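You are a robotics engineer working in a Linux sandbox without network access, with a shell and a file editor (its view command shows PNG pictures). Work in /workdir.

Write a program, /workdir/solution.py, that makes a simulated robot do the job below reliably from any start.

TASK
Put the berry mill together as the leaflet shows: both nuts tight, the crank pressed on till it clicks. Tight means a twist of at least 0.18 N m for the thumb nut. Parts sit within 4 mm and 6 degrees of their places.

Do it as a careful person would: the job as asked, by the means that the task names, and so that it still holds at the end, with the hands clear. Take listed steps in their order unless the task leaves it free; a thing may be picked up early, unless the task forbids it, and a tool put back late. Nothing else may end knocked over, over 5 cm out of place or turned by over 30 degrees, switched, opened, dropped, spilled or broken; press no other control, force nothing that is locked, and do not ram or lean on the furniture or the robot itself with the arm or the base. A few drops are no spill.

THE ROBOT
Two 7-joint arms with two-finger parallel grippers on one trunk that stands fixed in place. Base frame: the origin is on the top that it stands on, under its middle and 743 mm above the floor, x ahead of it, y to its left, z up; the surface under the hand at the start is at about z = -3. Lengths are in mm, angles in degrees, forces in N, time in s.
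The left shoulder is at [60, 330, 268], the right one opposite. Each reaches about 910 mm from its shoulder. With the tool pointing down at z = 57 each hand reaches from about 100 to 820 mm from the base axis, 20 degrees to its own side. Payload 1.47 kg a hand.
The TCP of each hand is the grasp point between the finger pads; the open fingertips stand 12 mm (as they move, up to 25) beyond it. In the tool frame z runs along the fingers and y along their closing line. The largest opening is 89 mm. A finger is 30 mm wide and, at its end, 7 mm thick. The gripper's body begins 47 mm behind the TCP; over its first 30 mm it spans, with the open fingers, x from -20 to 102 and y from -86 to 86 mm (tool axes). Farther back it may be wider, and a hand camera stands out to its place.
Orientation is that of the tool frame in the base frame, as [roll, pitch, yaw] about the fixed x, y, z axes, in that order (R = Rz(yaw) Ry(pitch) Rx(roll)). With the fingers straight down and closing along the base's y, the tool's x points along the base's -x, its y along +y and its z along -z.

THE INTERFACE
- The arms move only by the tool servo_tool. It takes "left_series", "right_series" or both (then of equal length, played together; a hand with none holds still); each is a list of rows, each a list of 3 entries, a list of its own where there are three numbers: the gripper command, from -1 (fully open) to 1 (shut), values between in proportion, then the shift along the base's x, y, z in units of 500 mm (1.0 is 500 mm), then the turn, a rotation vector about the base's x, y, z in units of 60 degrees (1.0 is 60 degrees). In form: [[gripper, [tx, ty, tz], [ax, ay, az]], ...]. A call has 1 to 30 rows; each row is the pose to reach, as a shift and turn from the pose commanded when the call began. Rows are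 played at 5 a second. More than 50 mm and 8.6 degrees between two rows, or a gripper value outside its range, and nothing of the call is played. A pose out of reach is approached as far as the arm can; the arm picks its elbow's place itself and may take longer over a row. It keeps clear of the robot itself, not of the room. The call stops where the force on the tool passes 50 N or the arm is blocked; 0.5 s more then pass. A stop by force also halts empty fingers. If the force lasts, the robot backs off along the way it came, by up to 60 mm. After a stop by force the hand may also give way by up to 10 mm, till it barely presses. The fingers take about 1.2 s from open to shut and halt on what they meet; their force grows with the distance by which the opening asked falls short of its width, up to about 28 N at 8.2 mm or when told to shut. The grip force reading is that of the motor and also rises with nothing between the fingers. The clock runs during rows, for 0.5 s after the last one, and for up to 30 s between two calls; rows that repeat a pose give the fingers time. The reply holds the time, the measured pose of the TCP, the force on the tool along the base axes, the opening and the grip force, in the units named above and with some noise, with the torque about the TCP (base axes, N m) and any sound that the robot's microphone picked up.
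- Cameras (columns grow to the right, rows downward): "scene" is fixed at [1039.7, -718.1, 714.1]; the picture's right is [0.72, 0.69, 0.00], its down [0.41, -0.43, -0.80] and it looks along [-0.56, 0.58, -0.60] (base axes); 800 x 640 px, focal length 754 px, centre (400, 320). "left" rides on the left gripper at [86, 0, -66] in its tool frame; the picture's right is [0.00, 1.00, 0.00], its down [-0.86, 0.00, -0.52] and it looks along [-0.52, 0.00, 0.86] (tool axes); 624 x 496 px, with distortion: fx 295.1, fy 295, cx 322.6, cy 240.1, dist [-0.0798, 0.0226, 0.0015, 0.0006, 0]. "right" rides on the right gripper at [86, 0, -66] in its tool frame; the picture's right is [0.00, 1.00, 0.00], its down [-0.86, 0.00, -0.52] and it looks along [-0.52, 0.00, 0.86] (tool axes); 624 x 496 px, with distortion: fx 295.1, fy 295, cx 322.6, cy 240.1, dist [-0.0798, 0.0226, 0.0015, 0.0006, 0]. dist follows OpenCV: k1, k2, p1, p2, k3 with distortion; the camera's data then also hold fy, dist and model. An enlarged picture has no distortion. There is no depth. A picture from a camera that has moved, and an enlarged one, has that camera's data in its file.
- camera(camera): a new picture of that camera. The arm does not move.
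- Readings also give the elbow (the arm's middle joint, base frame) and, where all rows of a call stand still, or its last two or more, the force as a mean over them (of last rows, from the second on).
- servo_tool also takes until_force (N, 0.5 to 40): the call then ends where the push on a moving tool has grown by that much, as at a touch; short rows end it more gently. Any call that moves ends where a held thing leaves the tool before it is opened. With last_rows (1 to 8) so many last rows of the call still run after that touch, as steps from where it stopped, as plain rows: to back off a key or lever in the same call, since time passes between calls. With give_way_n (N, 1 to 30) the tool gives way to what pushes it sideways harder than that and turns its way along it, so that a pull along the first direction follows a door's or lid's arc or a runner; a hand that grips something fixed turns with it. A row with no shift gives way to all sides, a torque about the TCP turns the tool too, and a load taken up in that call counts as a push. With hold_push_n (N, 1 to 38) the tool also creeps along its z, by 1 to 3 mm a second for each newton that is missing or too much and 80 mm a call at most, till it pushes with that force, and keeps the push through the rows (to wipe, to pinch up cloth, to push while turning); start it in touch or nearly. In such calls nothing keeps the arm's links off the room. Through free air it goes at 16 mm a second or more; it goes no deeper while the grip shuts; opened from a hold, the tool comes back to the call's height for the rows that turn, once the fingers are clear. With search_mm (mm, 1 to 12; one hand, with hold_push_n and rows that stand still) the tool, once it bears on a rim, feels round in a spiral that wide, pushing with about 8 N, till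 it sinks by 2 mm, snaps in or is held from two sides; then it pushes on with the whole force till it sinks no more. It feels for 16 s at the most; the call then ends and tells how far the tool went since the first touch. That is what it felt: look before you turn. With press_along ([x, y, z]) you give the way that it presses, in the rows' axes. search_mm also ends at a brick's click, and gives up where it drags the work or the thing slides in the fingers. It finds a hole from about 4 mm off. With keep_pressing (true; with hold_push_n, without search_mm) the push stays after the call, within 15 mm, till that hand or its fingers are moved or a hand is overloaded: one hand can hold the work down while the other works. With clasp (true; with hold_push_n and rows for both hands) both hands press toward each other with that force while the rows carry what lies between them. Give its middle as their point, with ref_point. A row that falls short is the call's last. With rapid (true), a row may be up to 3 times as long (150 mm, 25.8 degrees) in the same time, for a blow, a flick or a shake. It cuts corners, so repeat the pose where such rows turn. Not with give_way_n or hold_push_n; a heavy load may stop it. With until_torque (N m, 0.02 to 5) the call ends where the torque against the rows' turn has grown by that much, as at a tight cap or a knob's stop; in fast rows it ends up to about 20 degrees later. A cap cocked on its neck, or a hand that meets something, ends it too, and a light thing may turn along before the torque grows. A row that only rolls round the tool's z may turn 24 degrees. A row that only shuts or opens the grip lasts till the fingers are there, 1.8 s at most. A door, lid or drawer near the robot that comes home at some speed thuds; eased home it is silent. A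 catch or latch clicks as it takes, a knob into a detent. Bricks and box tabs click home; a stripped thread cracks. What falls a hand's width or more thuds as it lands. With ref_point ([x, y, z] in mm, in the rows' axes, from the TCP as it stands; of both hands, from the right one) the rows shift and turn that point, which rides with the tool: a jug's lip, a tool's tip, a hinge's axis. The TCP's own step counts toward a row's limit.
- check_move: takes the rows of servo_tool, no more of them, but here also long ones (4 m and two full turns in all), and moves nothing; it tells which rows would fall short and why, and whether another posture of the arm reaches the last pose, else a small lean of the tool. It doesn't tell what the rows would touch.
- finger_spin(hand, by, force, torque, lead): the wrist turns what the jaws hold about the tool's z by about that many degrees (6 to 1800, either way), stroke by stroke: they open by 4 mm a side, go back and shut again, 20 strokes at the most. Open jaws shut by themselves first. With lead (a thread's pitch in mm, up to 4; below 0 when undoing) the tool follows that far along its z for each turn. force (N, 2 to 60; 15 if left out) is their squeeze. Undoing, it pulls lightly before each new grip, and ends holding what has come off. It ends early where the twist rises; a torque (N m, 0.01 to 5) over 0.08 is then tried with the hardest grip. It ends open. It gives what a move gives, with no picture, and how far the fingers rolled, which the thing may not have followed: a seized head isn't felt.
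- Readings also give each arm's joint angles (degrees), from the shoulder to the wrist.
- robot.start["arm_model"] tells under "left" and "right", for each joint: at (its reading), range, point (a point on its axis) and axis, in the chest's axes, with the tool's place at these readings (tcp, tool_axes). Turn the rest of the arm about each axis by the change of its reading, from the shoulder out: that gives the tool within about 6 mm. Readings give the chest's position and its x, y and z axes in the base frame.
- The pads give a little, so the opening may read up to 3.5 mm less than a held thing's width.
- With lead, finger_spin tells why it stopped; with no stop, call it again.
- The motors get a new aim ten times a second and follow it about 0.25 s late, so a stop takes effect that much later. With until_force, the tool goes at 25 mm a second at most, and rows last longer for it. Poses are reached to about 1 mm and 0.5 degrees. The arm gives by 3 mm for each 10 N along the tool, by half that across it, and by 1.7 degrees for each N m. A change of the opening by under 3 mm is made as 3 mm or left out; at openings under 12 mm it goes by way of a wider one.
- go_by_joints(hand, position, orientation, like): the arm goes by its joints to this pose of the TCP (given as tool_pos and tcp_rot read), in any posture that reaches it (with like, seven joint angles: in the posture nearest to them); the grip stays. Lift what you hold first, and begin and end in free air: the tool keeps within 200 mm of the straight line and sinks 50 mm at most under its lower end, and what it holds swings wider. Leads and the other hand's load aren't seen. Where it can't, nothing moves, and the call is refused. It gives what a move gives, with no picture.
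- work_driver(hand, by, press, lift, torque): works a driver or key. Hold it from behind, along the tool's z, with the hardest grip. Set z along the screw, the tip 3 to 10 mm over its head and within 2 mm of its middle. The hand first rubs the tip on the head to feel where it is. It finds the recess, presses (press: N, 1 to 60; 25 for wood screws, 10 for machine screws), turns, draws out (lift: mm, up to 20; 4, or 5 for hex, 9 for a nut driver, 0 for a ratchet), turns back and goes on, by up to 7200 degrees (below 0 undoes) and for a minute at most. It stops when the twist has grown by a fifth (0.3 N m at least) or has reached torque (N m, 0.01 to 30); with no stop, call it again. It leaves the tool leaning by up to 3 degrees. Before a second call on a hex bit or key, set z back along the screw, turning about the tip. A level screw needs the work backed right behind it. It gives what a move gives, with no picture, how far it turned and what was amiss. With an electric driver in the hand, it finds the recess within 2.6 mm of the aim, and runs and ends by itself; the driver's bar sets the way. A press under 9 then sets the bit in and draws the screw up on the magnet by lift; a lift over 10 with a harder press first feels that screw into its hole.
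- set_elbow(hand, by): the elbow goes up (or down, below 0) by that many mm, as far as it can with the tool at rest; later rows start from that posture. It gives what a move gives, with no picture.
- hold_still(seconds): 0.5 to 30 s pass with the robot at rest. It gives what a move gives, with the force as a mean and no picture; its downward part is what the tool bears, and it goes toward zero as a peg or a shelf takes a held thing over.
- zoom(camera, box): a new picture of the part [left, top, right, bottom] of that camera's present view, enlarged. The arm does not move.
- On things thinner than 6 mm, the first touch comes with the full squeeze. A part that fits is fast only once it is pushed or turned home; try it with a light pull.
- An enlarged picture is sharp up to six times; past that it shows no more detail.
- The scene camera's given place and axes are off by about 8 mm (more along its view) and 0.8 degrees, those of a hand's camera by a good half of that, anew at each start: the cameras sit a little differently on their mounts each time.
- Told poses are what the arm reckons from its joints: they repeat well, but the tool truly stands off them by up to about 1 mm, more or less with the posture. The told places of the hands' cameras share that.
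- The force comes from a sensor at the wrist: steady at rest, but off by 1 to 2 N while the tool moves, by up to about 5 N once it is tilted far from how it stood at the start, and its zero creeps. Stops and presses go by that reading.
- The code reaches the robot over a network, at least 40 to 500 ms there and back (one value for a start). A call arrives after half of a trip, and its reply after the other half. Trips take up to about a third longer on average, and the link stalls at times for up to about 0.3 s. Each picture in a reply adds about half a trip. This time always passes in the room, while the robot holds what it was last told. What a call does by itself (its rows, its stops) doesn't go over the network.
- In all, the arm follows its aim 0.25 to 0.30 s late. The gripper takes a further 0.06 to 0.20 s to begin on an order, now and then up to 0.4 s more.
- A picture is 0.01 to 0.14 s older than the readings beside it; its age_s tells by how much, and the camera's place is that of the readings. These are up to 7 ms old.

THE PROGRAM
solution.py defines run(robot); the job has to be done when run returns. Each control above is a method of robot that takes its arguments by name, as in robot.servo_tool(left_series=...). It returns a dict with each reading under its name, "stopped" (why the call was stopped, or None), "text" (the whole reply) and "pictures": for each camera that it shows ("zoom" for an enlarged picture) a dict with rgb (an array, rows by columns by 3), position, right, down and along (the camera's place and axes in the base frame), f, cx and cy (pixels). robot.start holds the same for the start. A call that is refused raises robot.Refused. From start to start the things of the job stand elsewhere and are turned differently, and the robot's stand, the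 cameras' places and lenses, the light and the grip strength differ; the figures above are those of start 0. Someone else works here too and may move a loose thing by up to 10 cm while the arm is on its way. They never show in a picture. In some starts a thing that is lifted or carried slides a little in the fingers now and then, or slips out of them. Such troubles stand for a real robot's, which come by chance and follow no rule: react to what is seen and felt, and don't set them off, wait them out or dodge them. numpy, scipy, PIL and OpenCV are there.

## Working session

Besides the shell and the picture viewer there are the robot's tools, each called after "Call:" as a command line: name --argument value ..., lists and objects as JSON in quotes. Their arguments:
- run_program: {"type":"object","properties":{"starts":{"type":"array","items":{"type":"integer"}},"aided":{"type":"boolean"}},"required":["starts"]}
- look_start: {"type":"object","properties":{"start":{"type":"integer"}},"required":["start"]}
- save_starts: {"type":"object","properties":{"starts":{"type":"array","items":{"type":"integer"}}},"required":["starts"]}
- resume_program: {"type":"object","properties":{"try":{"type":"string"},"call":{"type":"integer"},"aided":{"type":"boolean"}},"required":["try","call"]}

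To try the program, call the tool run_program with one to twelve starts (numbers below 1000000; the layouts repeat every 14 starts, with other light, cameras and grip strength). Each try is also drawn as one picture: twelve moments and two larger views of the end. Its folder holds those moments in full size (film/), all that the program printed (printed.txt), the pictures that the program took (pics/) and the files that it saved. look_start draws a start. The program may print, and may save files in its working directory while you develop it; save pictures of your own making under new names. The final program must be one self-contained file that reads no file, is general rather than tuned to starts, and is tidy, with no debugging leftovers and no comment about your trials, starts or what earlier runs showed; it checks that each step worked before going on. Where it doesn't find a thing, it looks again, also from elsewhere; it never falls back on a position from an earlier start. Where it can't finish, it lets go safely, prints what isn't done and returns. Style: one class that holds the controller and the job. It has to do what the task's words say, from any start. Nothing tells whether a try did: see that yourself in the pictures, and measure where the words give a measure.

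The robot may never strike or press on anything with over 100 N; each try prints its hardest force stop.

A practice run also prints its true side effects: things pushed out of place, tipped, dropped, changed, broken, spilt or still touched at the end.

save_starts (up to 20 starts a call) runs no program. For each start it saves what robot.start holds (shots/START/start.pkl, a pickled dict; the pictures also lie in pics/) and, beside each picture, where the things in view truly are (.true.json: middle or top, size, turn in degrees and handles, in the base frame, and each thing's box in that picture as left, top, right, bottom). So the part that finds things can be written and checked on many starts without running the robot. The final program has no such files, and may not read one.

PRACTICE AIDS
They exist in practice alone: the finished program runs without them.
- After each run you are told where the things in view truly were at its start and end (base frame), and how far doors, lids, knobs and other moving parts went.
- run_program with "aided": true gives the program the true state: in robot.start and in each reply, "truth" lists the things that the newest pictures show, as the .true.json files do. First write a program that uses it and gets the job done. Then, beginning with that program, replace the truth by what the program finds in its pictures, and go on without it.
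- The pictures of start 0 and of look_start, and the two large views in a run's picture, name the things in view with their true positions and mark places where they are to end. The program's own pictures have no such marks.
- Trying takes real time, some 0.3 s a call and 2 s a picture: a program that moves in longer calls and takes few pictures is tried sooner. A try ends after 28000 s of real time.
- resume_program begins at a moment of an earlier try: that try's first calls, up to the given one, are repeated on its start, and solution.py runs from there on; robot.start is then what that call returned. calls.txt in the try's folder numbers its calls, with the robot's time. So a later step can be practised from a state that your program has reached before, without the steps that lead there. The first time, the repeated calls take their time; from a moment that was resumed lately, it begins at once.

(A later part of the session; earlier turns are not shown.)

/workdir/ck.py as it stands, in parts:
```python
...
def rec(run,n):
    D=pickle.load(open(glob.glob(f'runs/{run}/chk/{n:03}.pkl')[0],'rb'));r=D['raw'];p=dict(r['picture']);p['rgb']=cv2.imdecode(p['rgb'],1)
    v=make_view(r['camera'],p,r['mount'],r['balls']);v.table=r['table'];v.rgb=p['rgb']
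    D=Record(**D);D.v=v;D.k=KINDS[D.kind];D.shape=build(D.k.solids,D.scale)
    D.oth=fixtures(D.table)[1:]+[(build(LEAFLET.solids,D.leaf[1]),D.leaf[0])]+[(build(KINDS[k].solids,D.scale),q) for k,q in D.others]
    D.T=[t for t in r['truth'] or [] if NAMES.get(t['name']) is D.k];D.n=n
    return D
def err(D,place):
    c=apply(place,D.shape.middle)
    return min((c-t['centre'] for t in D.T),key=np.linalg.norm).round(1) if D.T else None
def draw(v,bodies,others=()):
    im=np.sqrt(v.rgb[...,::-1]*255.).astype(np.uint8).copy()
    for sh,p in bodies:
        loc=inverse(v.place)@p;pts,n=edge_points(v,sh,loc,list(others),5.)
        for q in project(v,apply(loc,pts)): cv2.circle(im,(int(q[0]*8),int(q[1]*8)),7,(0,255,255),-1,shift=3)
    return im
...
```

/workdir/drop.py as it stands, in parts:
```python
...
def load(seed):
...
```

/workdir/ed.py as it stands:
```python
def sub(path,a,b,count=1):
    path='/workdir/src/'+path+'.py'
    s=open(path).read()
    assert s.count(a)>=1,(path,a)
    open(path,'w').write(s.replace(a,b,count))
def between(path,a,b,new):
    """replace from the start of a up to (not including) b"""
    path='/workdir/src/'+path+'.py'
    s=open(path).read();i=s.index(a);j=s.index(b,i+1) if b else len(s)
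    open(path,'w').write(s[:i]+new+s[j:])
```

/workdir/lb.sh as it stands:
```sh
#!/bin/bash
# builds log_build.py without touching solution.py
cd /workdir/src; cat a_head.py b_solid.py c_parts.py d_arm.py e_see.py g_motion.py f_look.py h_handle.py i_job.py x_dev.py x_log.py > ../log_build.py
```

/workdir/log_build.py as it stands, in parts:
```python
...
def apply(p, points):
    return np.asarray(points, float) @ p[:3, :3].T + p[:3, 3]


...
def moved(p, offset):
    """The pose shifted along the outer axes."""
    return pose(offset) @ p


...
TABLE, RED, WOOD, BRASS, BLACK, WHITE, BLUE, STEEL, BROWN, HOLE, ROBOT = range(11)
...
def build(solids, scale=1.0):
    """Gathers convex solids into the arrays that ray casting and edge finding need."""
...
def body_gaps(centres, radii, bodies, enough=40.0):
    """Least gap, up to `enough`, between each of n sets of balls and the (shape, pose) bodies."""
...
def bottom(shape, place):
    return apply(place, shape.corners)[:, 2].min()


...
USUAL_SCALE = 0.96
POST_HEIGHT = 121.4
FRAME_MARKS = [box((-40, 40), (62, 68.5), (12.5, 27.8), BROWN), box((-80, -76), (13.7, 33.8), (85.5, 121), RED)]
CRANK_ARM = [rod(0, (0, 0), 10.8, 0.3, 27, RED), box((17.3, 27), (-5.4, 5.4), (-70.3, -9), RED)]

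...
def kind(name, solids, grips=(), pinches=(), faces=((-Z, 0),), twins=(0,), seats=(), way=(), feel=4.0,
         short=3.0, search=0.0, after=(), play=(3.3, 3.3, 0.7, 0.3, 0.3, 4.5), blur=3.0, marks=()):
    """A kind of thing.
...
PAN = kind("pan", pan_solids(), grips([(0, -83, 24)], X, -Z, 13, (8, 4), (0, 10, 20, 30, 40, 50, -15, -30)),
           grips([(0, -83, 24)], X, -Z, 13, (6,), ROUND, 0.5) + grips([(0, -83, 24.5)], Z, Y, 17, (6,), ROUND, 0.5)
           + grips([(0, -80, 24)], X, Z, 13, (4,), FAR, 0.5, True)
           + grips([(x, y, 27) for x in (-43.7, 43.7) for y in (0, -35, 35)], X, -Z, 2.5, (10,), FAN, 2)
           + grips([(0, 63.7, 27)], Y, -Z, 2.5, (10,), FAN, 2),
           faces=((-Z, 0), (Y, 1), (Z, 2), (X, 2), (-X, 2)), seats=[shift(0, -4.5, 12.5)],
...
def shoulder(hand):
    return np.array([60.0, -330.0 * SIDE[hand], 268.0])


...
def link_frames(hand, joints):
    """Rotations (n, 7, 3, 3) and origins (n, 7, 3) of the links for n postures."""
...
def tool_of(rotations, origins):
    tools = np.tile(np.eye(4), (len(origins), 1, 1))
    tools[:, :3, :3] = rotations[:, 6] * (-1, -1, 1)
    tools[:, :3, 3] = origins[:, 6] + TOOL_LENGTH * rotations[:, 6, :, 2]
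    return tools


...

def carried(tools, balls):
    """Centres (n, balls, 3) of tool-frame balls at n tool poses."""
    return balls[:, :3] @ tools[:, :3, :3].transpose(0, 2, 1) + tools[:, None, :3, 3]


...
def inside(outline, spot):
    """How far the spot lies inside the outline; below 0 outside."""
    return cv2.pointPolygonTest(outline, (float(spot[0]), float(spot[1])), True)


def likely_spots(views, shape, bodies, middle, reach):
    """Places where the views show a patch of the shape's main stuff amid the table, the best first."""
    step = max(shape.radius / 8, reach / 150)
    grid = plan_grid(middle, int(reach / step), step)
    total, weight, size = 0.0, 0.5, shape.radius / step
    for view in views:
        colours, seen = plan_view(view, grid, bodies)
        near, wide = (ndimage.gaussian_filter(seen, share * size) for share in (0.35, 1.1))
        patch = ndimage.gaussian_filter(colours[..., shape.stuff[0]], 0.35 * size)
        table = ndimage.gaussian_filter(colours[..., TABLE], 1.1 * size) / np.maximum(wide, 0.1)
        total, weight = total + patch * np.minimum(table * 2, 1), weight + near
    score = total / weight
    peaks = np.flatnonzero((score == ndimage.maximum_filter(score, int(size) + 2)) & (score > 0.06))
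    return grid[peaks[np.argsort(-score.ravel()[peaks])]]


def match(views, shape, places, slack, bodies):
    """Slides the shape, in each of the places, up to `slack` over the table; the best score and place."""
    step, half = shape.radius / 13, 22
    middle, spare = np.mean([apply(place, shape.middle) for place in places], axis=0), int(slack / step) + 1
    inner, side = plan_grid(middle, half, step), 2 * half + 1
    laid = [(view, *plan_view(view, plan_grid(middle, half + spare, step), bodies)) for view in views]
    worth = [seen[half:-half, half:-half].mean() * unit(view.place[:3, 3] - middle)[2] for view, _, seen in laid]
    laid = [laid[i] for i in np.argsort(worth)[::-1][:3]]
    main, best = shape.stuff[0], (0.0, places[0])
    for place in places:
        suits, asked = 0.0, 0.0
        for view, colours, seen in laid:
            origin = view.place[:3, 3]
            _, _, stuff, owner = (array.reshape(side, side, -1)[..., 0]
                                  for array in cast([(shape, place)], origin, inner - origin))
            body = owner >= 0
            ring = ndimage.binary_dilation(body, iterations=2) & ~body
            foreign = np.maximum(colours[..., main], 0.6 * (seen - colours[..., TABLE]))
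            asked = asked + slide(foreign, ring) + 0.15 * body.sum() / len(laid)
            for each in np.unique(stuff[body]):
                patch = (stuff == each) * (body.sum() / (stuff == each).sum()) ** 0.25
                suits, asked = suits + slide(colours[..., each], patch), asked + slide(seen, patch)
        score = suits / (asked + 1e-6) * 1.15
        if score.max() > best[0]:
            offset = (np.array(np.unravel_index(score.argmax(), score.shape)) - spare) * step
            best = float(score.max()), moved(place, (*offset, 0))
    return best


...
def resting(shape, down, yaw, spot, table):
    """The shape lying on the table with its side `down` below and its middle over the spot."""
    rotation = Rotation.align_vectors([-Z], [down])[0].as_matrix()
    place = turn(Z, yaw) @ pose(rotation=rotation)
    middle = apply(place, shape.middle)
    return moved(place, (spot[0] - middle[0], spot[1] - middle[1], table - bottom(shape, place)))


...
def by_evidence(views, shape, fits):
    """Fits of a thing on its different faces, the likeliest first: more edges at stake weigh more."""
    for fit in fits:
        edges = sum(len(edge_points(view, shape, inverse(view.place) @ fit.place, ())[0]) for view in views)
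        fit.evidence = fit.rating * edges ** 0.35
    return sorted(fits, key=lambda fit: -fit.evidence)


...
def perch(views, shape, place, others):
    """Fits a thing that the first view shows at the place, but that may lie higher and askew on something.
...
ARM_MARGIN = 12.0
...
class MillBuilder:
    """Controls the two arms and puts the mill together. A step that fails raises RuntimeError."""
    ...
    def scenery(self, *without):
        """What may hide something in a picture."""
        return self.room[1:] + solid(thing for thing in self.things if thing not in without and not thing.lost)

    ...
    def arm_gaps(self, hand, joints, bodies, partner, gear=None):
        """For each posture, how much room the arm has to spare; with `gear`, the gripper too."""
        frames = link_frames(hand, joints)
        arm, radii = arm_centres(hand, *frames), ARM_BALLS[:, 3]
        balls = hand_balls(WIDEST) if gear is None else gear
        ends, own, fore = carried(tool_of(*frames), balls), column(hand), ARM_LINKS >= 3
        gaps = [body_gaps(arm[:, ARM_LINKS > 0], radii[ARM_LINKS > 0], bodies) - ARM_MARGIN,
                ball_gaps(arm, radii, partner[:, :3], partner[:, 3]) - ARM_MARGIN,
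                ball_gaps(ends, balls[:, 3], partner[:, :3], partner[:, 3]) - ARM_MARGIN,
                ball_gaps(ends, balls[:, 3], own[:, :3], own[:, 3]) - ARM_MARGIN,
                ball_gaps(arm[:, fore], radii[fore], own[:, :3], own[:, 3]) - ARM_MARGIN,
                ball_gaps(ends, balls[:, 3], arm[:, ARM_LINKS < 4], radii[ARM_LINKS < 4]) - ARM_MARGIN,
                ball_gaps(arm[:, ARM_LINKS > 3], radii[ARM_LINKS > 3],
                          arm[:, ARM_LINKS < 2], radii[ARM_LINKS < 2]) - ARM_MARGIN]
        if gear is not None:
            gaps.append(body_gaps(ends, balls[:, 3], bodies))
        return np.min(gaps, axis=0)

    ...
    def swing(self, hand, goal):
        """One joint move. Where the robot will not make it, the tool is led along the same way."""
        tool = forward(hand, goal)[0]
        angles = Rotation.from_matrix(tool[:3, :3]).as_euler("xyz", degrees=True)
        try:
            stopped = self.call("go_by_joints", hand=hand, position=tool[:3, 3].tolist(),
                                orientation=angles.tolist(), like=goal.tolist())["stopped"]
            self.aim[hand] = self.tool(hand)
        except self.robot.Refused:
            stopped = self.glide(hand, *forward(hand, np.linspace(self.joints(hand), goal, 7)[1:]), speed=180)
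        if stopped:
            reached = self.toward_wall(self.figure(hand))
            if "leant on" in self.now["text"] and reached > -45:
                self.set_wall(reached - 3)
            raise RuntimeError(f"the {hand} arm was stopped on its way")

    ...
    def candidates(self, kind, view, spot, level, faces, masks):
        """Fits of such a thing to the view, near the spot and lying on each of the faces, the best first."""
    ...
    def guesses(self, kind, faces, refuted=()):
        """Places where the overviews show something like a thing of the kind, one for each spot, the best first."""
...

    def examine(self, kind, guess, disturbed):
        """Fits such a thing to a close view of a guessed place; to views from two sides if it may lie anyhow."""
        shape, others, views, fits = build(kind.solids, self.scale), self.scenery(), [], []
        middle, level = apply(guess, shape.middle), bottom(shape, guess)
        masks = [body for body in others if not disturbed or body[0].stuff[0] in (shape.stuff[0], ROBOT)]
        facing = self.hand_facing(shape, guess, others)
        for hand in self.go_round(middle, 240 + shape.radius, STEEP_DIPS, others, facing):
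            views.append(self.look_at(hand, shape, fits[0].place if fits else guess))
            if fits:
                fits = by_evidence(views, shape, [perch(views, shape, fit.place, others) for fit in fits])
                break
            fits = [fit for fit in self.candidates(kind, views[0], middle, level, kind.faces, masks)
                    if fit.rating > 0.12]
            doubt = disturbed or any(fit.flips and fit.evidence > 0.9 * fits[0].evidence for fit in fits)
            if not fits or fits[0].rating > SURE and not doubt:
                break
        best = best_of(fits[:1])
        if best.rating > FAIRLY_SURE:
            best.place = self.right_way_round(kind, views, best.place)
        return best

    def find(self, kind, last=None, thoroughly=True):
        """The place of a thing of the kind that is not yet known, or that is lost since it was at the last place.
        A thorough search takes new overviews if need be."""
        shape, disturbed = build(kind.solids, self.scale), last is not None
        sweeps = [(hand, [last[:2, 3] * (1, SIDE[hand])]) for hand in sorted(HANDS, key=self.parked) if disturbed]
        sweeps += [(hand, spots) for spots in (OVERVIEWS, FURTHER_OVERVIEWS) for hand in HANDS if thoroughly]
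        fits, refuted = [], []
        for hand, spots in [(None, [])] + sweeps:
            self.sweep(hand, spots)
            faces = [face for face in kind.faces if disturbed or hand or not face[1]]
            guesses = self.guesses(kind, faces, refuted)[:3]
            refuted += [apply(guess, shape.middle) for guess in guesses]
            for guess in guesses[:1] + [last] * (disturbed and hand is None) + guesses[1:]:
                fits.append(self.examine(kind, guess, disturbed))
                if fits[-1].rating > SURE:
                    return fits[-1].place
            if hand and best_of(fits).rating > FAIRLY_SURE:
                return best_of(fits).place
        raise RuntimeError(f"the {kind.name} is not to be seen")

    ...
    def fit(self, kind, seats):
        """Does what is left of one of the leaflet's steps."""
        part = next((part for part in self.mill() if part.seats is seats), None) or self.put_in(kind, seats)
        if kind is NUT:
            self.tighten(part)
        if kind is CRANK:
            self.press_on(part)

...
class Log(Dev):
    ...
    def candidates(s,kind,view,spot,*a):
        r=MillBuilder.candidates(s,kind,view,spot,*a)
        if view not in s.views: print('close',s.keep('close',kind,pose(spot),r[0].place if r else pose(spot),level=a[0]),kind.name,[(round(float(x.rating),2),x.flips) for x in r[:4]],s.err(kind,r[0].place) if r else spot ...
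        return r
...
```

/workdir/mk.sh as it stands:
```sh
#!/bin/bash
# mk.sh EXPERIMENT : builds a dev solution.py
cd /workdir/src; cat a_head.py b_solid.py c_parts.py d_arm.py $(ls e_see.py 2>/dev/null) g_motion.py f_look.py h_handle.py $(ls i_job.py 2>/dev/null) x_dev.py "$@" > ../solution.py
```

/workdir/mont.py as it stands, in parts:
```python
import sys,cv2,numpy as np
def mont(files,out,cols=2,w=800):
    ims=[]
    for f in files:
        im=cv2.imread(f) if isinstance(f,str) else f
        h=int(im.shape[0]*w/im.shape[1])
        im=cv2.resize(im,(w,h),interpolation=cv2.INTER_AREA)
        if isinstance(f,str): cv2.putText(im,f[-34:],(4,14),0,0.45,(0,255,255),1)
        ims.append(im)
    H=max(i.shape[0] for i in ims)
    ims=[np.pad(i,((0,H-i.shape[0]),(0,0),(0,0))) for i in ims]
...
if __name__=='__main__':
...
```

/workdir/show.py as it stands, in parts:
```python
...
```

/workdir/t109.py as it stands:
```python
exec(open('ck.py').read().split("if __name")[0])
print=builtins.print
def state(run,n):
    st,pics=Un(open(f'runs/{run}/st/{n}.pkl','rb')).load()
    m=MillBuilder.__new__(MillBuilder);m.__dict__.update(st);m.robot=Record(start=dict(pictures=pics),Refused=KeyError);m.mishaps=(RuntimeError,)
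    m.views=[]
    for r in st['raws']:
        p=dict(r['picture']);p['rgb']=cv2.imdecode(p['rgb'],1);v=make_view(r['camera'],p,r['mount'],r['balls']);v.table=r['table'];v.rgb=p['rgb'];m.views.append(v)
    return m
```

View /workdir/v/a.png

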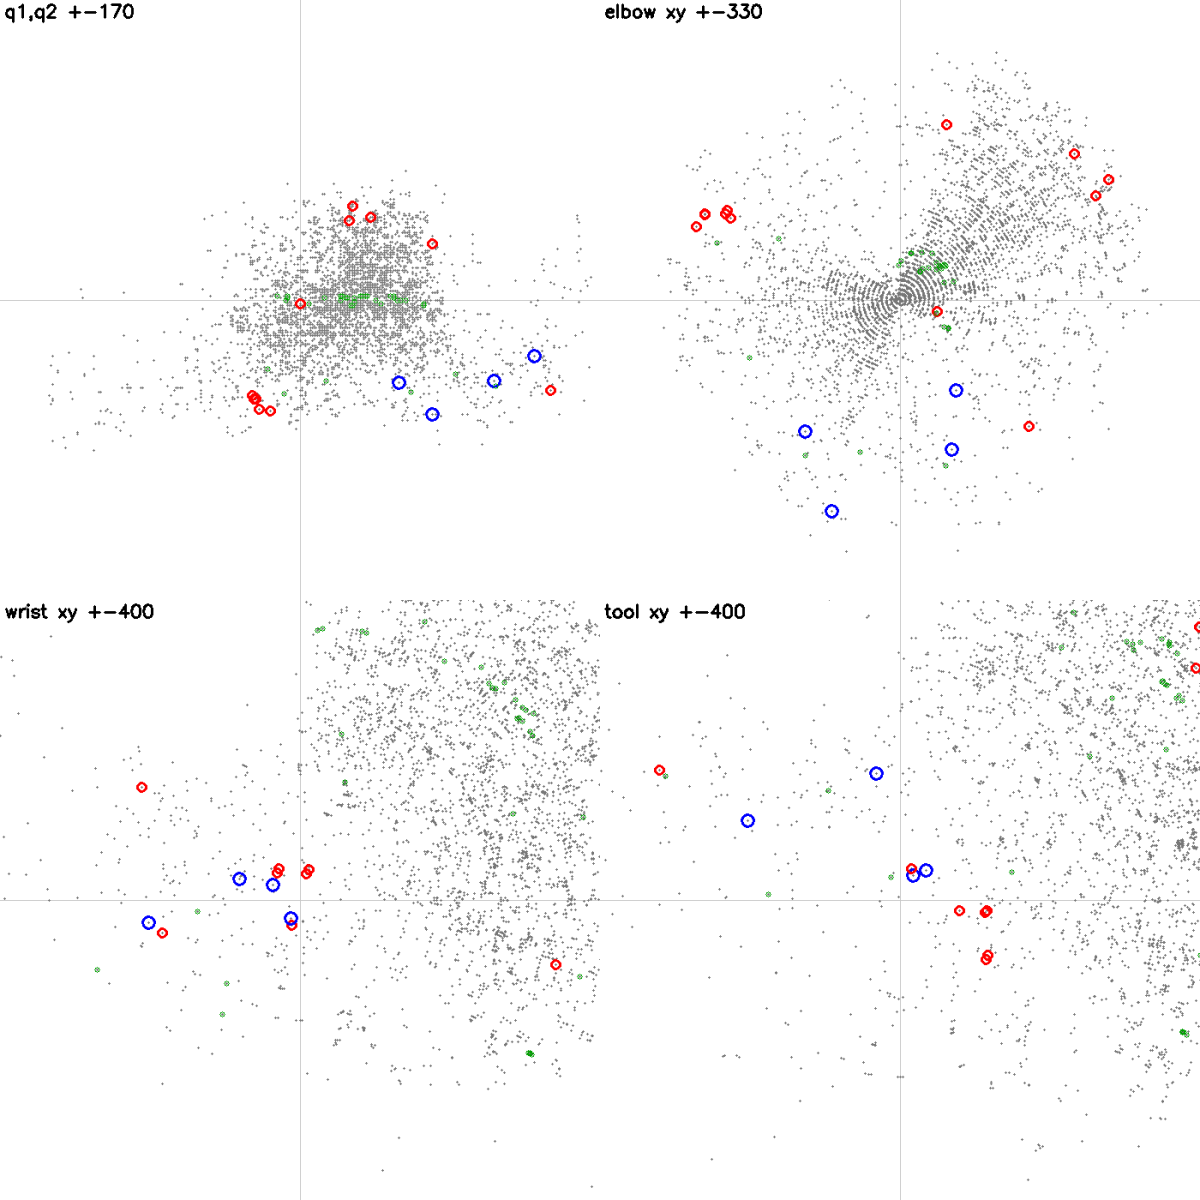

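```bash
cd /workdir && export OMP_NUM_THREADS=1 OPENBLAS_NUM_THREADS=1 && cat > t114.py <<'E'
exec(open('ck.py').read().split("if __name")[0])
print=builtins.print
rows=pickle.load(open('t111.pkl','rb'));H={'l':'left','r':'right'}
def feat(h,q):
    h=H[h];R,O=link_frames(h,q);t=tool_of(R,O)[0];s=shoulder(h)
    return (O[0,5]-s)@R[0,0][:,0],(O[0,6]-s)@R[0,0][:,0],(t[:3,3]-s)@R[0,0][:,0],np.hypot(*(O[0,5]-s)[:2])
F=np.array([feat(r[2],r[4]) for r in rows]);ref=np.array([r[5]=='ref' for r in rows]);dev=np.array([r[6]>=20 and 'held' not in r[7] for r in rows])
for c,name in enumerate(('wrist','j7','tool','wristabs')):
    print(name,end=': ')
    b=[-400,-50,0,30,60,100,150,200,300,1000]
    for lo,hi in zip(b,b[1:]):
        m=(F[:,c]>=lo)&(F[:,c]<hi);print(f'<{hi}:{m.sum()}/{ref[m].sum()}/{dev[m].sum()}',end=' ')
    print()
for r,f in zip(rows,F):
    if f[0]<30: print(r[0][:3],r[0][9:],r[1],r[2],r[3].astype(int).tolist(),r[4].astype(int).tolist(),r[5],r[6],f.round().astype(int).tolist())
E
python t114.py | tr -d ' ' | cut -c1-200 | head -90
```

```text
wrist:<-50:35/1/4<0:31/6/2<30:83/1/2<60:36/0/0<100:134/0/0<150:211/1/1<200:644/0/1<300:1273/0/1<1000:3808/6/21
j7:<-50:7/1/0<0:16/0/3<30:7/0/0<60:19/0/2<100:36/7/1<150:165/0/3<200:235/0/0<300:987/1/2<1000:4783/6/21
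tool:<-50:8/0/0<0:15/0/1<30:14/1/3<60:17/0/1<100:48/1/0<150:184/6/1<200:243/0/2<300:909/0/3<1000:4817/7/21
wristabs:<-50:0/0/0<0:0/0/0<30:5/0/1<60:31/7/1<100:64/0/1<150:206/0/2<200:702/1/3<300:1320/1/3<1000:3927/6/21
042280714l[-68,-50,-1,150,-1,80,1][-5,-69,20,137,9,106,66]ok0[26,111,126,120]
042280772r[18,-19,3,101,-5,79,7][-23,-62,4,108,-10,107,14]ref0[-42,69,137,50]
0422807168r[-58,-38,50,151,33,60,147][-35,-55,29,116,-4,108,36]ok0[24,120,159,193]
042280914l[-68,-50,-2,150,-1,80,1][-5,-69,20,137,9,106,66]ok0[26,111,126,120]
042281013l[-68,-50,-1,150,-1,80,1][-5,-69,20,136,9,106,66]ok0[23,108,126,121]
042281239r[28,-9,-2,119,-8,74,-57][58,-68,-13,132,-7,107,-36]ok0[18,108,130,83]
04420098l[-96,-50,-2,125,-1,105,2][-50,-54,9,107,2,143,-11]ok0[18,64,24,65]
044200118l[6,-41,3,128,-3,95,-10][-37,-56,6,103,-5,133,-10]ok0[-17,59,60,46]
046280714l[-68,-50,-1,150,-1,80,1][-6,-69,20,136,9,106,66]ok0[23,108,126,121]
046280772r[18,-19,3,101,-5,79,8][-23,-62,4,108,-10,107,14]ref0[-42,69,137,50]
0462807170r[-58,-38,50,151,33,60,148][-9,-53,35,115,2,84,76]ok18[21,132,220,228]
0462807448r[36,18,-29,36,32,106,130][9,-26,-13,39,23,138,104]ok0[-85,27,100,97]
046281513l[-68,-50,-1,150,-1,80,1][-5,-69,20,137,9,106,66]ok0[26,111,126,120]
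046281617l[-68,-50,-1,150,-1,80,1][-5,-69,20,137,9,106,66]ok0[26,111,126,120]
046281713l[-68,-50,-2,150,-1,80,1][-5,-69,20,137,9,106,66]ok0[26,111,126,120]
0462817437r[-89,-50,0,150,0,80,0][-14,-46,-7,94,2,113,2]ok0[26,130,179,55]
04628185l[4,-23,10,89,0,109,-94][56,-47,6,90,-9,142,18]ok81[-3,65,52,41]
046281817l[-51,-58,16,132,14,120,58][-5,-69,20,136,9,106,66]ok0[23,108,126,121]
0462818139l[-96,-50,-2,125,-1,105,2][25,-61,-5,120,7,121,26]ok0[22,98,99,40]
0462818203l[17,-13,-2,94,5,100,2][-27,-54,-5,104,11,131,0]ref0[5,80,77,36]
0462818414l[-96,-50,-2,125,-1,105,2][-48,-41,3,84,-2,125,29]ok0[24,119,150,31]
0462818415l[-48,-41,3,84,-2,125,29][-3,-32,7,43,-2,146,54]ok0[-123,-15,44,126]
046282013l[-68,-50,-1,150,-1,80,1][-5,-69,20,137,9,105,66]ok0[26,112,130,120]
048282219r[-68,-50,-1,150,-1,80,1][-5,-69,20,136,9,106,66]ok0[23,108,126,121]
048282314l[-68,-50,-2,150,-1,80,1][-5,-69,20,136,9,106,66]ok0[23,108,126,121]
048282913l[-68,-50,-2,150,-1,80,1][-5,-69,20,137,9,106,66]ok0[26,111,126,120]
048283014l[-68,-50,-1,150,-1,80,1][-5,-69,20,136,9,106,66]ok0[23,108,126,121]
048283114l[-68,-50,-2,150,-1,80,1][-5,-69,20,137,9,106,66]ok0[26,111,126,120]
04828325l[-6,-24,2,86,4,113,-106][110,-46,3,85,-12,148,71]ok160[-19,43,24,28]
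048283216l[-97,-50,-2,125,-1,105,2][-5,-69,20,136,9,106,66]ok0[23,108,126,121]
0482832270l[2,-14,19,95,-2,99,6][-43,-55,19,108,4,127,-11]ok0[4,80,82,131]
0482832393l[-96,-50,-2,125,-1,105,2][0,-32,3,53,5,150,65]ok0[-61,29,52,62]
050283014l[-68,-50,-1,150,-1,80,1][-5,-69,20,137,9,106,66]ok0[26,111,126,120]
050284415l[-68,-50,-2,150,-1,80,1][-5,-69,20,136,8,106,66]ok0[23,109,127,121]
051284515l[-68,-50,-1,150,-1,80,1][-5,-69,20,137,9,106,66]ok0[26,111,126,120]
051284536r[-89,-50,0,150,0,80,1][-30,-62,3,121,-3,98,-5]ok0[19,127,186,28]
05128468l[-33,-6,57,90,-17,108,-138][-58,-34,56,85,-13,139,-98]ok0[-44,35,61,324]
05128469l[-58,-34,56,85,-13,139,-98][-75,-49,14,94,-7,136,-63]ok0[-7,69,71,97]
051284620l[-70,-59,3,124,-9,112,46][-5,-69,20,136,9,106,66]ok0[23,108,126,121]
051284642l[8,-8,13,79,-8,104,114][-18,-39,26,83,-15,130,118]ok22[8,101,131,168]
0512846139l[-96,-50,-2,124,-1,106,2][-21,-57,-10,107,3,132,27]ok0[-8,66,62,70]
0512846202l[7,-44,-2,130,-1,91,-24][-38,-56,-5,107,0,122,-10]ok0[3,90,109,35]
0512846425l[-96,-50,-2,125,-2,105,2][-32,-42,-9,82,-6,126,41]ok0[0,95,130,60]
0512846448l[9,1,8,60,1,135,56][-2,-23,-8,29,0,156,70]ok0[-109,-7,39,111]
051284813l[-68,-50,-1,150,-1,80,1][-5,-69,20,137,9,106,66]ok0[26,111,126,120]
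051284913r[4,-19,2,92,-1,102,-83][-25,-56,5,105,2,121,-47]ref0[-7,85,111,36]
051284916l[-68,-50,-2,150,-1,80,1][-5,-69,20,137,9,106,66]ok0[26,111,126,120]
051284974r[19,-19,2,101,-5,79,8][-23,-62,3,108,-10,107,14]ref0[-42,69,136,47]
0512849265r[3,-33,5,124,6,84,-50][-46,-67,7,128,10,109,-21]ok0[12,102,126,47]
0512849511r[-97,-50,-2,150,-2,80,2][-54,-63,23,115,12,128,9]ok0[-29,42,41,157]
0512850222r[45,-2,-4,128,-3,42,14][79,-82,6,157,11,80,-5]ok0[28,137,199,39]
0512850223r[79,-82,6,157,11,80,-5][103,-82,0,138,22,82,-21]ok0[-42,76,170,42]
0512850303r[5,-4,1,64,12,104,74][15,-46,-21,67,40,142,64]ok32[-139,-46,-4,185]
0512850351r[32,-1,5,67,-19,82,-100][32,-33,14,62,-21,96,-83]ok0[-25,97,220,81]
0512850352r[32,-33,14,62,-21,96,-83][89,-46,2,87,2,98,-34]ok0[-8,113,211,16]
0512850353r[89,-46,2,87,2,98,-34][114,-48,19,90,8,104,1]ok0[-25,86,165,131]
055303413l[-68,-50,-1,150,-1,80,1][-6,-69,20,136,9,106,66]ok0[23,108,126,121]
0553034421l[64,0,4,76,-10,99,45][83,-43,-13,84,-17,127,41]ok0[-2,82,105,87]
056303413l[-68,-50,-1,150,-1,80,1][-5,-69,20,136,9,106,66]ok0[23,108,126,121]
056305313l[-68,-50,-1,150,-1,80,1][-5,-69,20,137,9,106,66]ok0[26,111,126,120]
0563053422l[127,-26,-18,61,-4,107,-19][160,-18,-23,39,-8,160,-48]ok6[-6,59,57,81]
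0563053473l[46,-36,10,87,-4,66,-107][111,-49,20,84,-40,81,-125]ok35[-69,44,170,149]
0563053474l[111,-49,20,84,-40,81,-125][99,-33,56,94,-25,79,-122]ok0[-1,107,233,331]
0563053495l[72,-36,4,108,5,100,11][113,-58,4,115,7,116,11]ok0[24,110,127,36]
0563053592l[29,-14,11,81,11,102,93][54,-45,24,82,18,123,67]ok0[-49,38,77,163]
0563053593l[54,-45,24,82,18,123,67][69,-60,64,88,24,112,10]ok11[-245,-166,-91,429]
0563053605l[164,-38,-6,86,33,82,-73][134,-47,-25,49,-9,97,-43]ok0[-261,-166,-32,283]
0563053606l[134,-47,-25,49,-9,97,-43][32,-48,-12,99,-4,89,-22]ok0[29,147,242,89]
0563053608r[-68,-50,-2,150,-1,80,1][-6,-69,20,137,9,106,65]ok0[26,111,126,120]
056306114l[-70,-50,0,150,0,80,0][-5,-69,20,136,9,106,66]ok0[23,108,126,121]
056306213l[-68,-50,-2,150,-1,80,1][-5,-69,20,136,9,106,66]ok0[23,108,126,121]
056306713l[-68,-50,-1,150,-1,80,1][-5,-69,20,136,9,106,66]ok0[23,108,126,121]
056307613l[-68,-50,-1,150,-1,80,1][-5,-69,20,137,9,105,66]ok0[26,112,130,120]
056307644r[70,4,-1,104,-4,80,-26][90,-49,-3,86,4,114,-2]ok0[-43,71,143,47]
056307645r[90,-49,-3,86,4,114,-2][101,-47,16,76,6,123,-65]ok0[-90,19,87,135]
056307650r[94,-44,29,122,4,115,12][80,-66,25,129,5,138,72]ok0[10,47,-2,156]
058309513l[-68,-50,-1,150,-1,80,1][-5,-69,20,137,9,106,66]ok0[26,111,126,120]
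058310013l[-68,-50,-1,150,-1,80,1][-6,-69,20,136,9,106,66]ok0[23,108,126,121]
0583100595l[-68,-50,-1,150,-1,80,1][-6,-70,20,138,10,105,65]ok0[24,110,127,119]
0583100609r[-68,-50,-1,150,-1,80,1][-6,-70,20,138,9,105,65]ok0[24,110,128,119]
0583100694l[-68,-50,-1,150,-1,80,1][-6,-70,20,138,10,105,65]ok0[24,110,127,119]
0583100708r[-68,-50,-1,150,-1,80,1][-6,-70,20,138,10,105,65]ok0[24,110,127,119]
0583100794l[-69,-50,0,150,0,80,1][-6,-70,20,138,9,105,65]ok0[24,110,128,119]
0583100811r[-68,-50,-1,150,-1,80,1][-6,-70,20,138,9,105,65]ok0[24,110,128,119]
0583100899l[-68,-50,-1,150,-1,80,1][-6,-70,20,138,9,105,65]ok0[24,110,128,119]
0583100913r[-68,-50,-1,150,-1,80,1][-6,-70,20,138,9,105,65]ok0[24,110,128,119]
```

```bash
cd /workdir && cat > solution.py <<'E'
def run(robot):
    r = robot.hold_still(seconds=0.5)
    print([l for l in r["text"].splitlines() if not l.startswith(("left", "right", "chest"))])
E
tail -2 runs/060_start3134/calls.txt; awk '{printf "%s:%s ", $1, substr($4,1,1)} NR==260{exit}' runs/060_start3134/calls.txt | sed 's/[0-9]*[1-9]://g' | tr -d ' '
```

```text
500 1181.4 s go_by_joints
501 1183.8 s go_by_joints
zzzggzgzg10:zgggzgzgzg20:zzgzzgzzgz30:zggzzgzzgg40:zzgzzsgsss50:ssgzgzgzgg60:zgzgzgzzzs70:gzzszszsss80:sszzzzgzgz90:gzzszszsss100:sszzzzzgzs110:ggggzzszsz120:ssszggssss130:sszggsggzz140:szszssszgg150:ggzzszzsss160:sssssssszs170:gzzszszsss180:zgzzszzsss190:szsggzzszs200:zssszggzzs210:zzsssszsgz220:zszszssszg230:zzszzsssss240:zssgggzzsz250:szssszzzzz260:g
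```

Call:
resume_program --try "060_start3134" --call 500

```text
start 3134: the program ran to its end; ended at 1177 s after 1 calls; force stops 0; side effects: none; picture: runs/062_start3134/film.png
truly, at the start (base frame, mm): mill frame middle [355.0, -199.0, 62.0], turned -85.0 degrees; juice pan middle [469.0, -398.0, 12.0], turned -15.0 degrees; long-shafted roller middle [122.0, -81.0, 21.0], turned -158.0 degrees; short-shafted roller middle [180.0, -41.0, 21.0], turned -158.0 degrees; bearing cap middle [23.0, 148.0, 8.0], turned -62.0 degrees; bearing cap middle [320.0, 16.0, 8.0], turned -128.0 degrees; wooden hopper middle [604.0, -566.0, 38.0], turned -135.0 degrees; thumb nut middle [276.0, 97.0, 3.0], turned -115.0 degrees; thumb nut middle [363.0, 49.0, 3.0], turned 78.0 degrees; crank middle [693.0, -88.0, 5.0], turned -60.0 degrees; leaflet middle [505.0, 165.0, 128.0], turned -39.0 degrees; roller cradle middle [147.0, -55.0, 5.0], turned -68.0 degrees
truly, at the end (base frame, mm): mill frame middle [444.0, -196.0, 62.0], turned -83.0 degrees; juice pan middle [427.0, -198.0, 26.0], turned -83.0 degrees; long-shafted roller middle [426.0, -210.0, 90.0], turned -173.0 degrees; short-shafted roller middle [463.0, -193.0, 90.0], turned -173.0 degrees; bearing cap middle [-4.0, 137.0, 8.0], turned -60.0 degrees; bearing cap middle [436.0, -137.0, 109.0], turned -83.0 degrees; wooden hopper middle [445.0, -197.0, 133.0], turned -83.0 degrees; thumb nut middle [451.0, -254.0, 130.0], turned -151.0 degrees; thumb nut middle [437.0, -137.0, 130.0], turned 56.0 degrees; crank middle [439.0, -316.0, 59.0], turned -174.0 degrees
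['time_s: 1176.7']
```

```bash
cd /workdir && cp final_v5.py solution.py
```

```text
(no output)
```

```bash
cd /workdir && cmp solution.py final_v5.py && echo "solution = v5" && diff -rq src src_ctx14; cat dall.sh; ls dry* | head; sed -n 1,200p dry.py | cut -c1-220 | head -70
```

```text
solution = v5
cd /workdir; ./mk.sh x0.py; export OMP_NUM_THREADS=1 OPENBLAS_NUM_THREADS=1
timeout 560 python dry.py 14 1 2 3 4 5 6 > o1.txt 2>&1 & timeout 560 python dry.py 7 8 9 10 11 12 13 > o2.txt 2>&1; wait; cat o1.txt o2.txt | uniq | cut -c1-420
dry.py
import sys,pickle,time
exec(open('solution.py').read())
from show import things
ROOMS=pickle.load(open('rooms.pkl','rb'))
class Refused(Exception): pass
class Fake:
    Refused=Refused
    def __init__(s,st):
        s.start=st;s.q={h:np.array(st[h+'_joint angles']) for h in HANDS};s.w={h:89. for h in HANDS};s.n=0;s.t=0
        st.update(s.state())
    def state(s,stop=None,text=''):
        d=dict(stopped=stop,text=text);s.n+=1
        for h in HANDS:
            T=forward(h,s.q[h])[0]
            d.update({h+'_tool_pos':T[:3,3].tolist(),h+'_tcp_rot':Rotation.from_matrix(T[:3,:3]).as_euler('xyz',degrees=True).tolist(),h+'_joint angles':s.q[h].tolist(),h+'_grip_width':s.w[h],h+'_force':[0,0,0]})
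        return d
    def go_by_joints(s,hand,position,orientation,like): s.t+=1+np.abs(s.q[hand]-like).max()/40;s.q[hand]=np.array(like);return s.state()
    def servo_tool(s,**k):
        h='left' if 'left_series' in k else 'right';rows=k[h+'_series'];assert 1<=len(rows)<=30;T0=s.m.aim[h];last=np.zeros(6)
        for g,t,a in rows:
            st=np.r_[np.array(t)*500,np.array(a)*60];assert np.linalg.norm((st-last)[:3])<=50 and apart(nudge(st),nudge(last))[1]<=8.6,(st,last);last=st
            T=pose(T0[:3,3]+st[:3],nudge(st)[:3,:3]@T0[:3,:3]);q,ok=solve_joints(h,T[None],s.q[h][None]);s.q[h]=q[0]
        if not ok[0]: print('  SHORT',h,apart(forward(h,q)[0],T),q.round())
        s.t+=len(rows)*.2+.5
        s.w[h]=(1-g)/2*89
        if g==1 and s.m.gw: s.w[h]=s.m.gw
        return s.state('touch' if k.get('until_force')==3 and s.m.tch else None,'heard: snap' if 'hold_push_n' in k and 'search_mm' not in k else '')
    def finger_spin(s,hand,by,**k):
        s.k=getattr(s,'k',0)+1;s.w[hand]=37.
        for a in (.3,.3,.4):
            q,ok=solve_joints(hand,(forward(hand,s.q[hand])[0]@turn(Z,by*a))[None],s.q[hand][None]);s.q[hand]=q[0]
            if not ok[0]: print('  SHORT spin')
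        return s.state('torque asked for' if s.k%2==0 else None)
class Dry(Dev):
    gw=0;tch=False
    def call(s,c,**k): return MillBuilder.call(s,c,**k)
    def survey(s):
        s.truth(things(s.no));R=ROOMS[s.no%14 or 14];s.things=[t for t in s.things if t.kind is not LEAFLET]
        s.outline,s.wall=R['outline'],R['wall'];s.leaflet=Record(place=R['leaf'],scale=R['ls']);s.set_wall(-float(os.environ.get('DOUBT',8)))
        for h in HANDS: s.choose_rest(h)
        s.floor=s.table+105
    def sight(s,*a): pass
    def check_neighbours(s,*a): pass
    def check_hold(s,*a): pass
    def find_again(s,t): t.lost=False
    def check_seat(s,t,h=None):
        t.seat=t.seats[len(t.seats)//2];t.place=s.frame.place@s.sized(t.seat);t.lost=False;return True
    def reach_for(s,w):
        s.gw=w.grip.width*s.scale;MillBuilder.reach_for(s,w);s.say(f'{w.thing.kind.name[:4]}:{w.hand[0]}{w.cost:.1f}')
    def lay(s,w): s.say(f'LAY{w.path.places[-1][:2,3].round().astype(int)}');MillBuilder.lay(s,w)
    def choose_site(s):
        r=MillBuilder.choose_site(s);s.say(f'SITE {s.frame.place[:2,3].round()},{bearing(s.frame.place[:3,0]):.0f}->'+(f'{r[:2,3].round()},{bearing(r[:3,0]):.0f}' if r is not None else 'none'));return r
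    def start_thread(s,h): MillBuilder.start_thread(s,h);return True
    def feel_in(s,h,*a):
        s.tch=s.load[h].kind is CRANK;r=MillBuilder.feel_in(s,h,*a);s.tch=False;return r
    def press_on(s,c): s.gw=0;s.tch=True;MillBuilder.press_on(s,c)
    def say(s,x): builtins.print(x,f'({time.time()-s.t0:.0f})',end=' ',flush=True)
if __name__=='__main__':
  for no in map(int,sys.argv[1:]):
    r=Fake(pickle.load(open(f'shots/{no}/start.pkl','rb')));m=Dry(r);r.m=m;m.no=no;m.t0=time.time();m.say(f'== {no}')
    m.build_mill();print('   calls',r.n,'robot time',int(r.t),'cpu',int(time.time()-m.t0))
```

```bash
cd /workdir && cat src/x_chaos.py src/x_np.py src/x_end.py src/x_few.py | cut -c1-260; grep -l "Un(" src/*.py *.py | head -20; ls runs | tail -12; grep -h "slipped out" -B1 runs/0[456]*/dev.txt | grep -v "^--\|Trouble" | awk '{print $3}' | sort | uniq -c
```

```text
class Log(Log):
    def tighten(s,nut): pass
    def press_crank(s): pass
    def check_hold(s,h):
        t=s.load[h]
        if not hasattr(t,'dropped'):
            t.dropped=1;rng=np.random.default_rng(int(abs(s.aim[h][0,3])*10));a=s.aim[h]
            most=6 if 'roller' in t.kind.name else 20 if t.kind in(PAN,HOPPER) else 35
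            goal=a@nudge(np.r_[0,0,0,rng.uniform(-most,most,2),rng.uniform(-25,25)]);goal=moved(goal,np.r_[rng.uniform(-15,15,2),-rng.uniform(0,25)])
            if s.free_ways(h,[Record(chain=goal[None],opening=s.width(h)+8,cost=0.)],s.bodies()): s.glide(h,goal,until_force=8)
            print('CHAOS',t.kind.name);s.load[h]=None;s.set_grip(h,min(s.width(h)+10,89));s.glide(h,a);s.miss(t,'was dropped')
        return super().check_hold(h)

_glide=MillBuilder.glide;_press=MillBuilder.press_on
def _g(s,h,*p,**k):
    if getattr(s,'presses',0)==1 and 'hold_push_n' in k and 'search_mm' not in k: return None
    return _glide(s,h,*p,**k)
def _p(s,c):
    s.presses=getattr(s,'presses',0)+1;return _press(s,c)
MillBuilder.glide=_g;MillBuilder.press_on=_p

def run(robot):
    st,pics=Un(open('/workdir/runs/037_start191/st/604.pkl','rb')).load()
    m=Log(robot);now=m.now;aim=m.aim;op=m.opening;st.pop('raws',[]);m.__dict__.update(st);m.now=now;m.aim=aim;m.opening=op;robot.start['pictures']=pics;m.t0=time.time();m.tstep=now['time_s']
    for h in HANDS: m.set_grip(h,89)
    hub=apply(m.frame.place,np.array([95,-21,80])*m.scale);face=bearing(m.frame.place[:3,0]);i=0
    for hd,dip in ((90,88),(90,30),(-90,30),(180,40)):
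        for h in HANDS:
            if m.go_to_see(h,hub,260,[face+hd+d for d in(0,10,-10)],(dip,dip+10)):
                m.look(h,hub,90);cv2.imwrite(f'end{i}.png',m.now['pictures']['zoom']['rgb'][...,::-1]);i+=1;print([t for t in m.now['truth'] if t['name']=='crank']);break
    m.verdict()
_fit=MillBuilder.fit
def fit(s,kind,seats):
    if kind is CAP: raise KeyError('enough')
    _fit(s,kind,seats)
MillBuilder.fit=fit
src/x_end.py
src/x_log.py
drop.py
log_build.py
st.py
t105.py
t109.py
t83.py
t84.py
059_start3128
060_start3129
060_start3130
060_start3131
060_start3132
060_start3133
060_start3134
060_start3135
061_start3129
061_start3130
061_start3134
062_start3134
     19 go_by
     21 servo
```

```bash
cd /workdir && export OMP_NUM_THREADS=1 OPENBLAS_NUM_THREADS=1 && python - <<'E'
from ed import *
sub('g_motion','''        if gear is not None:
            gaps.append(body_gaps(ends''','''        gaps.append(wrist_lead(*frames) - ARM_MARGIN)
        if gear is not None:
            gaps.append(body_gaps(ends''')
sub('d_arm','''def carried(tools, balls):''','''def wrist_lead(rotations, origins):
    """How far the wrist stands ahead of the shoulder's axis. Behind it, joint moves may end in another posture."""
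    return ((origins[:, 5] - origins[:, 0]) * rotations[:, 0, :, 0]).sum(1)


def carried(tools, balls):''')
sub('g_motion','''arm was stopped on its way")''','''arm was stopped on its way ({stopped})")''')
sub('e_see','''def likely_spots(views, shape, bodies, middle, reach):
    """Places where the views show a patch of the shape's main stuff amid the table, the best first."""''','''def likely_spots(views, shape, bodies, middle, reach, grounds=(TABLE,)):
    """Places where the views show a patch of the shape's main stuff amid the grounds, the best first."""''')
sub('e_see','''        table = ndimage.gaussian_filter(colours[..., TABLE], 1.1 * size) / np.maximum(wide, 0.1)
        total, weight = total + patch * np.minimum(table * 2, 1), weight + near''','''        ground = ndimage.gaussian_filter(colours[..., grounds].max(-1), 1.1 * size) / np.maximum(wide, 0.1)
        total, weight = total + patch * np.minimum(ground * 2, 1), weight + near''')
sub('e_see','''def match(views, shape, places, slack, bodies):''','''def lookalikes(shape, bodies):
    """Those of the bodies that could be taken for the shape by their colour."""
    return [body for body in bodies if body[0].stuff[0] in (shape.stuff[0], ROBOT)]


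def match(views, shape, places, slack, bodies):''')
sub('f_look','''        masks = [body for body in others if not disturbed or body[0].stuff[0] in (shape.stuff[0], ROBOT)]''','''        masks = lookalikes(shape, others) if disturbed else others''')
sub('f_look','''                    if fit.rating > 0.12]''','''                    if fit.rating > 0.12 and inside(self.outline, apply(fit.place, shape.middle)) > -20]''')
sub('f_look','''    def examine(self, kind, guess, disturbed):''','''    def guesses_on_mill(self, kind):
        """Places on top of the mill where the overviews show the colour of a part of the kind."""
        shape = build(kind.solids, self.scale)
        place = resting(shape, kind.faces[0][0], 0, self.frame.place[:3, 3], self.table + MILL_TOP * self.scale)
        middle, masks = apply(place, shape.middle), lookalikes(shape, self.scenery())
        spots = likely_spots(self.views, shape, masks, middle, 80, (TABLE, RED, WOOD))
        return [moved(place, spot - middle) for spot in spots[:2] if np.abs(spot - middle).max() < 70]

    def examine(self, kind, guess, disturbed):''')
sub('f_look','''            for guess in guesses[:1] + [last] * (disturbed and hand is None) + guesses[1:]:
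''','''            if disturbed and hand is None:
                guesses[1:1] = [last, *(self.guesses_on_mill(kind) if kind.seats else ())]
            for guess in guesses:
''')
sub('c_parts','''POST_HEIGHT = 121.4
''','''POST_HEIGHT = 121.4
MILL_TOP = 105.0  # about where a part comes to lie if it falls on the frame
''')
E
./lb.sh; cat > t115.py <<'E'
exec(open('t109.py').read())
m=state('061_start3134',205);pan=[t for t in m.things if t.kind is PAN][0];print(pan.lost,len(m.views));m.views=m.views[:3]
G=m.guesses_on_mill(PAN);print([apply(g,pan.shape.middle).round() for g in G])
ims=[];oth=m.scenery()
for n,n2 in ((36,37),(35,36),(41,42)):
    D=rec('061_start3134',n);D2=rec('061_start3134',n2)
    fits=MillBuilder.candidates(m,PAN,D.v,apply(G[0],pan.shape.middle),bottom(pan.shape,G[0]),PAN.faces,lookalikes(pan.shape,oth))
    print([(round(f.rating,2),f.flips,err(D,f.place)) for f in fits[:3]])
    fits=by_evidence([D.v,D2.v],pan.shape,[perch([D.v,D2.v],pan.shape,f.place,oth) for f in fits if f.rating>.12])
    print('  ->',[(round(f.rating,2),err(D,f.place),f.place[2,:3].round(2)) for f in fits[:3]])
    ims+=[draw(D.v,[(pan.shape,fits[0].place)],oth),draw(D2.v,[(pan.shape,fits[0].place)],oth)]
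mont(ims,'v/a.png',3,420)
E
python t115.py
```

```text
True 4
[array([ 456., -190.,  111.])]
[(np.float64(0.48), 0, array([ 1. ,  0.1, -0. ])), (np.float64(0.47), 2, array([-0.6,  2. , -0. ])), (np.float64(0.12), 2, array([  7.2, -15.7,  26.2]))]
  -> [(np.float64(0.78), array([-0.6, -0.1, -0.9]), array([0.01, 0.1 , 1.  ])), (np.float64(0.65), array([-0.8,  0.5, -0.1]), array([-0.05,  0.09, -1.  ])), (np.float64(0.13), array([ 13.1, -22.8,  57.6]), array([ 0., -1.,  0.]))]
[(np.float64(0.39), 0, array([ 0.6, -1.8,  0. ])), (np.float64(0.53), 2, array([ 1.3,  1. , -0.2])), (np.float64(0.15), 2, array([ 0.6, -7.9, 26.1]))]
  -> [(np.float64(0.76), array([-0.5,  0.4, -1.4]), array([0.  , 0.08, 1.  ])), (np.float64(0.72), array([-0.5, -0. ,  0.4]), array([-0.06,  0.09, -0.99])), (np.float64(0.16), array([ 0.4, -8.7, 26.4]), array([-1.,  0.,  0.]))]
[(np.float64(0.48), 0, array([ 0.7, -0.7,  0. ])), (np.float64(0.57), 2, array([ 0.7, -0.5,  0. ])), (np.float64(0.13), 2, array([-6.5, -2.7, 26.2]))]
  -> [(np.float64(0.68), array([-1.2, -0.6,  0.1]), array([ 0.01,  0.1 , -0.99])), (np.float64(0.56), array([-0.7,  0.1, -0.1]), array([-0.02,  0.09,  1.  ])), (np.float64(0.17), array([-6.6, -2.8, 26.1]), array([-1., -0.,  0.]))]
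```

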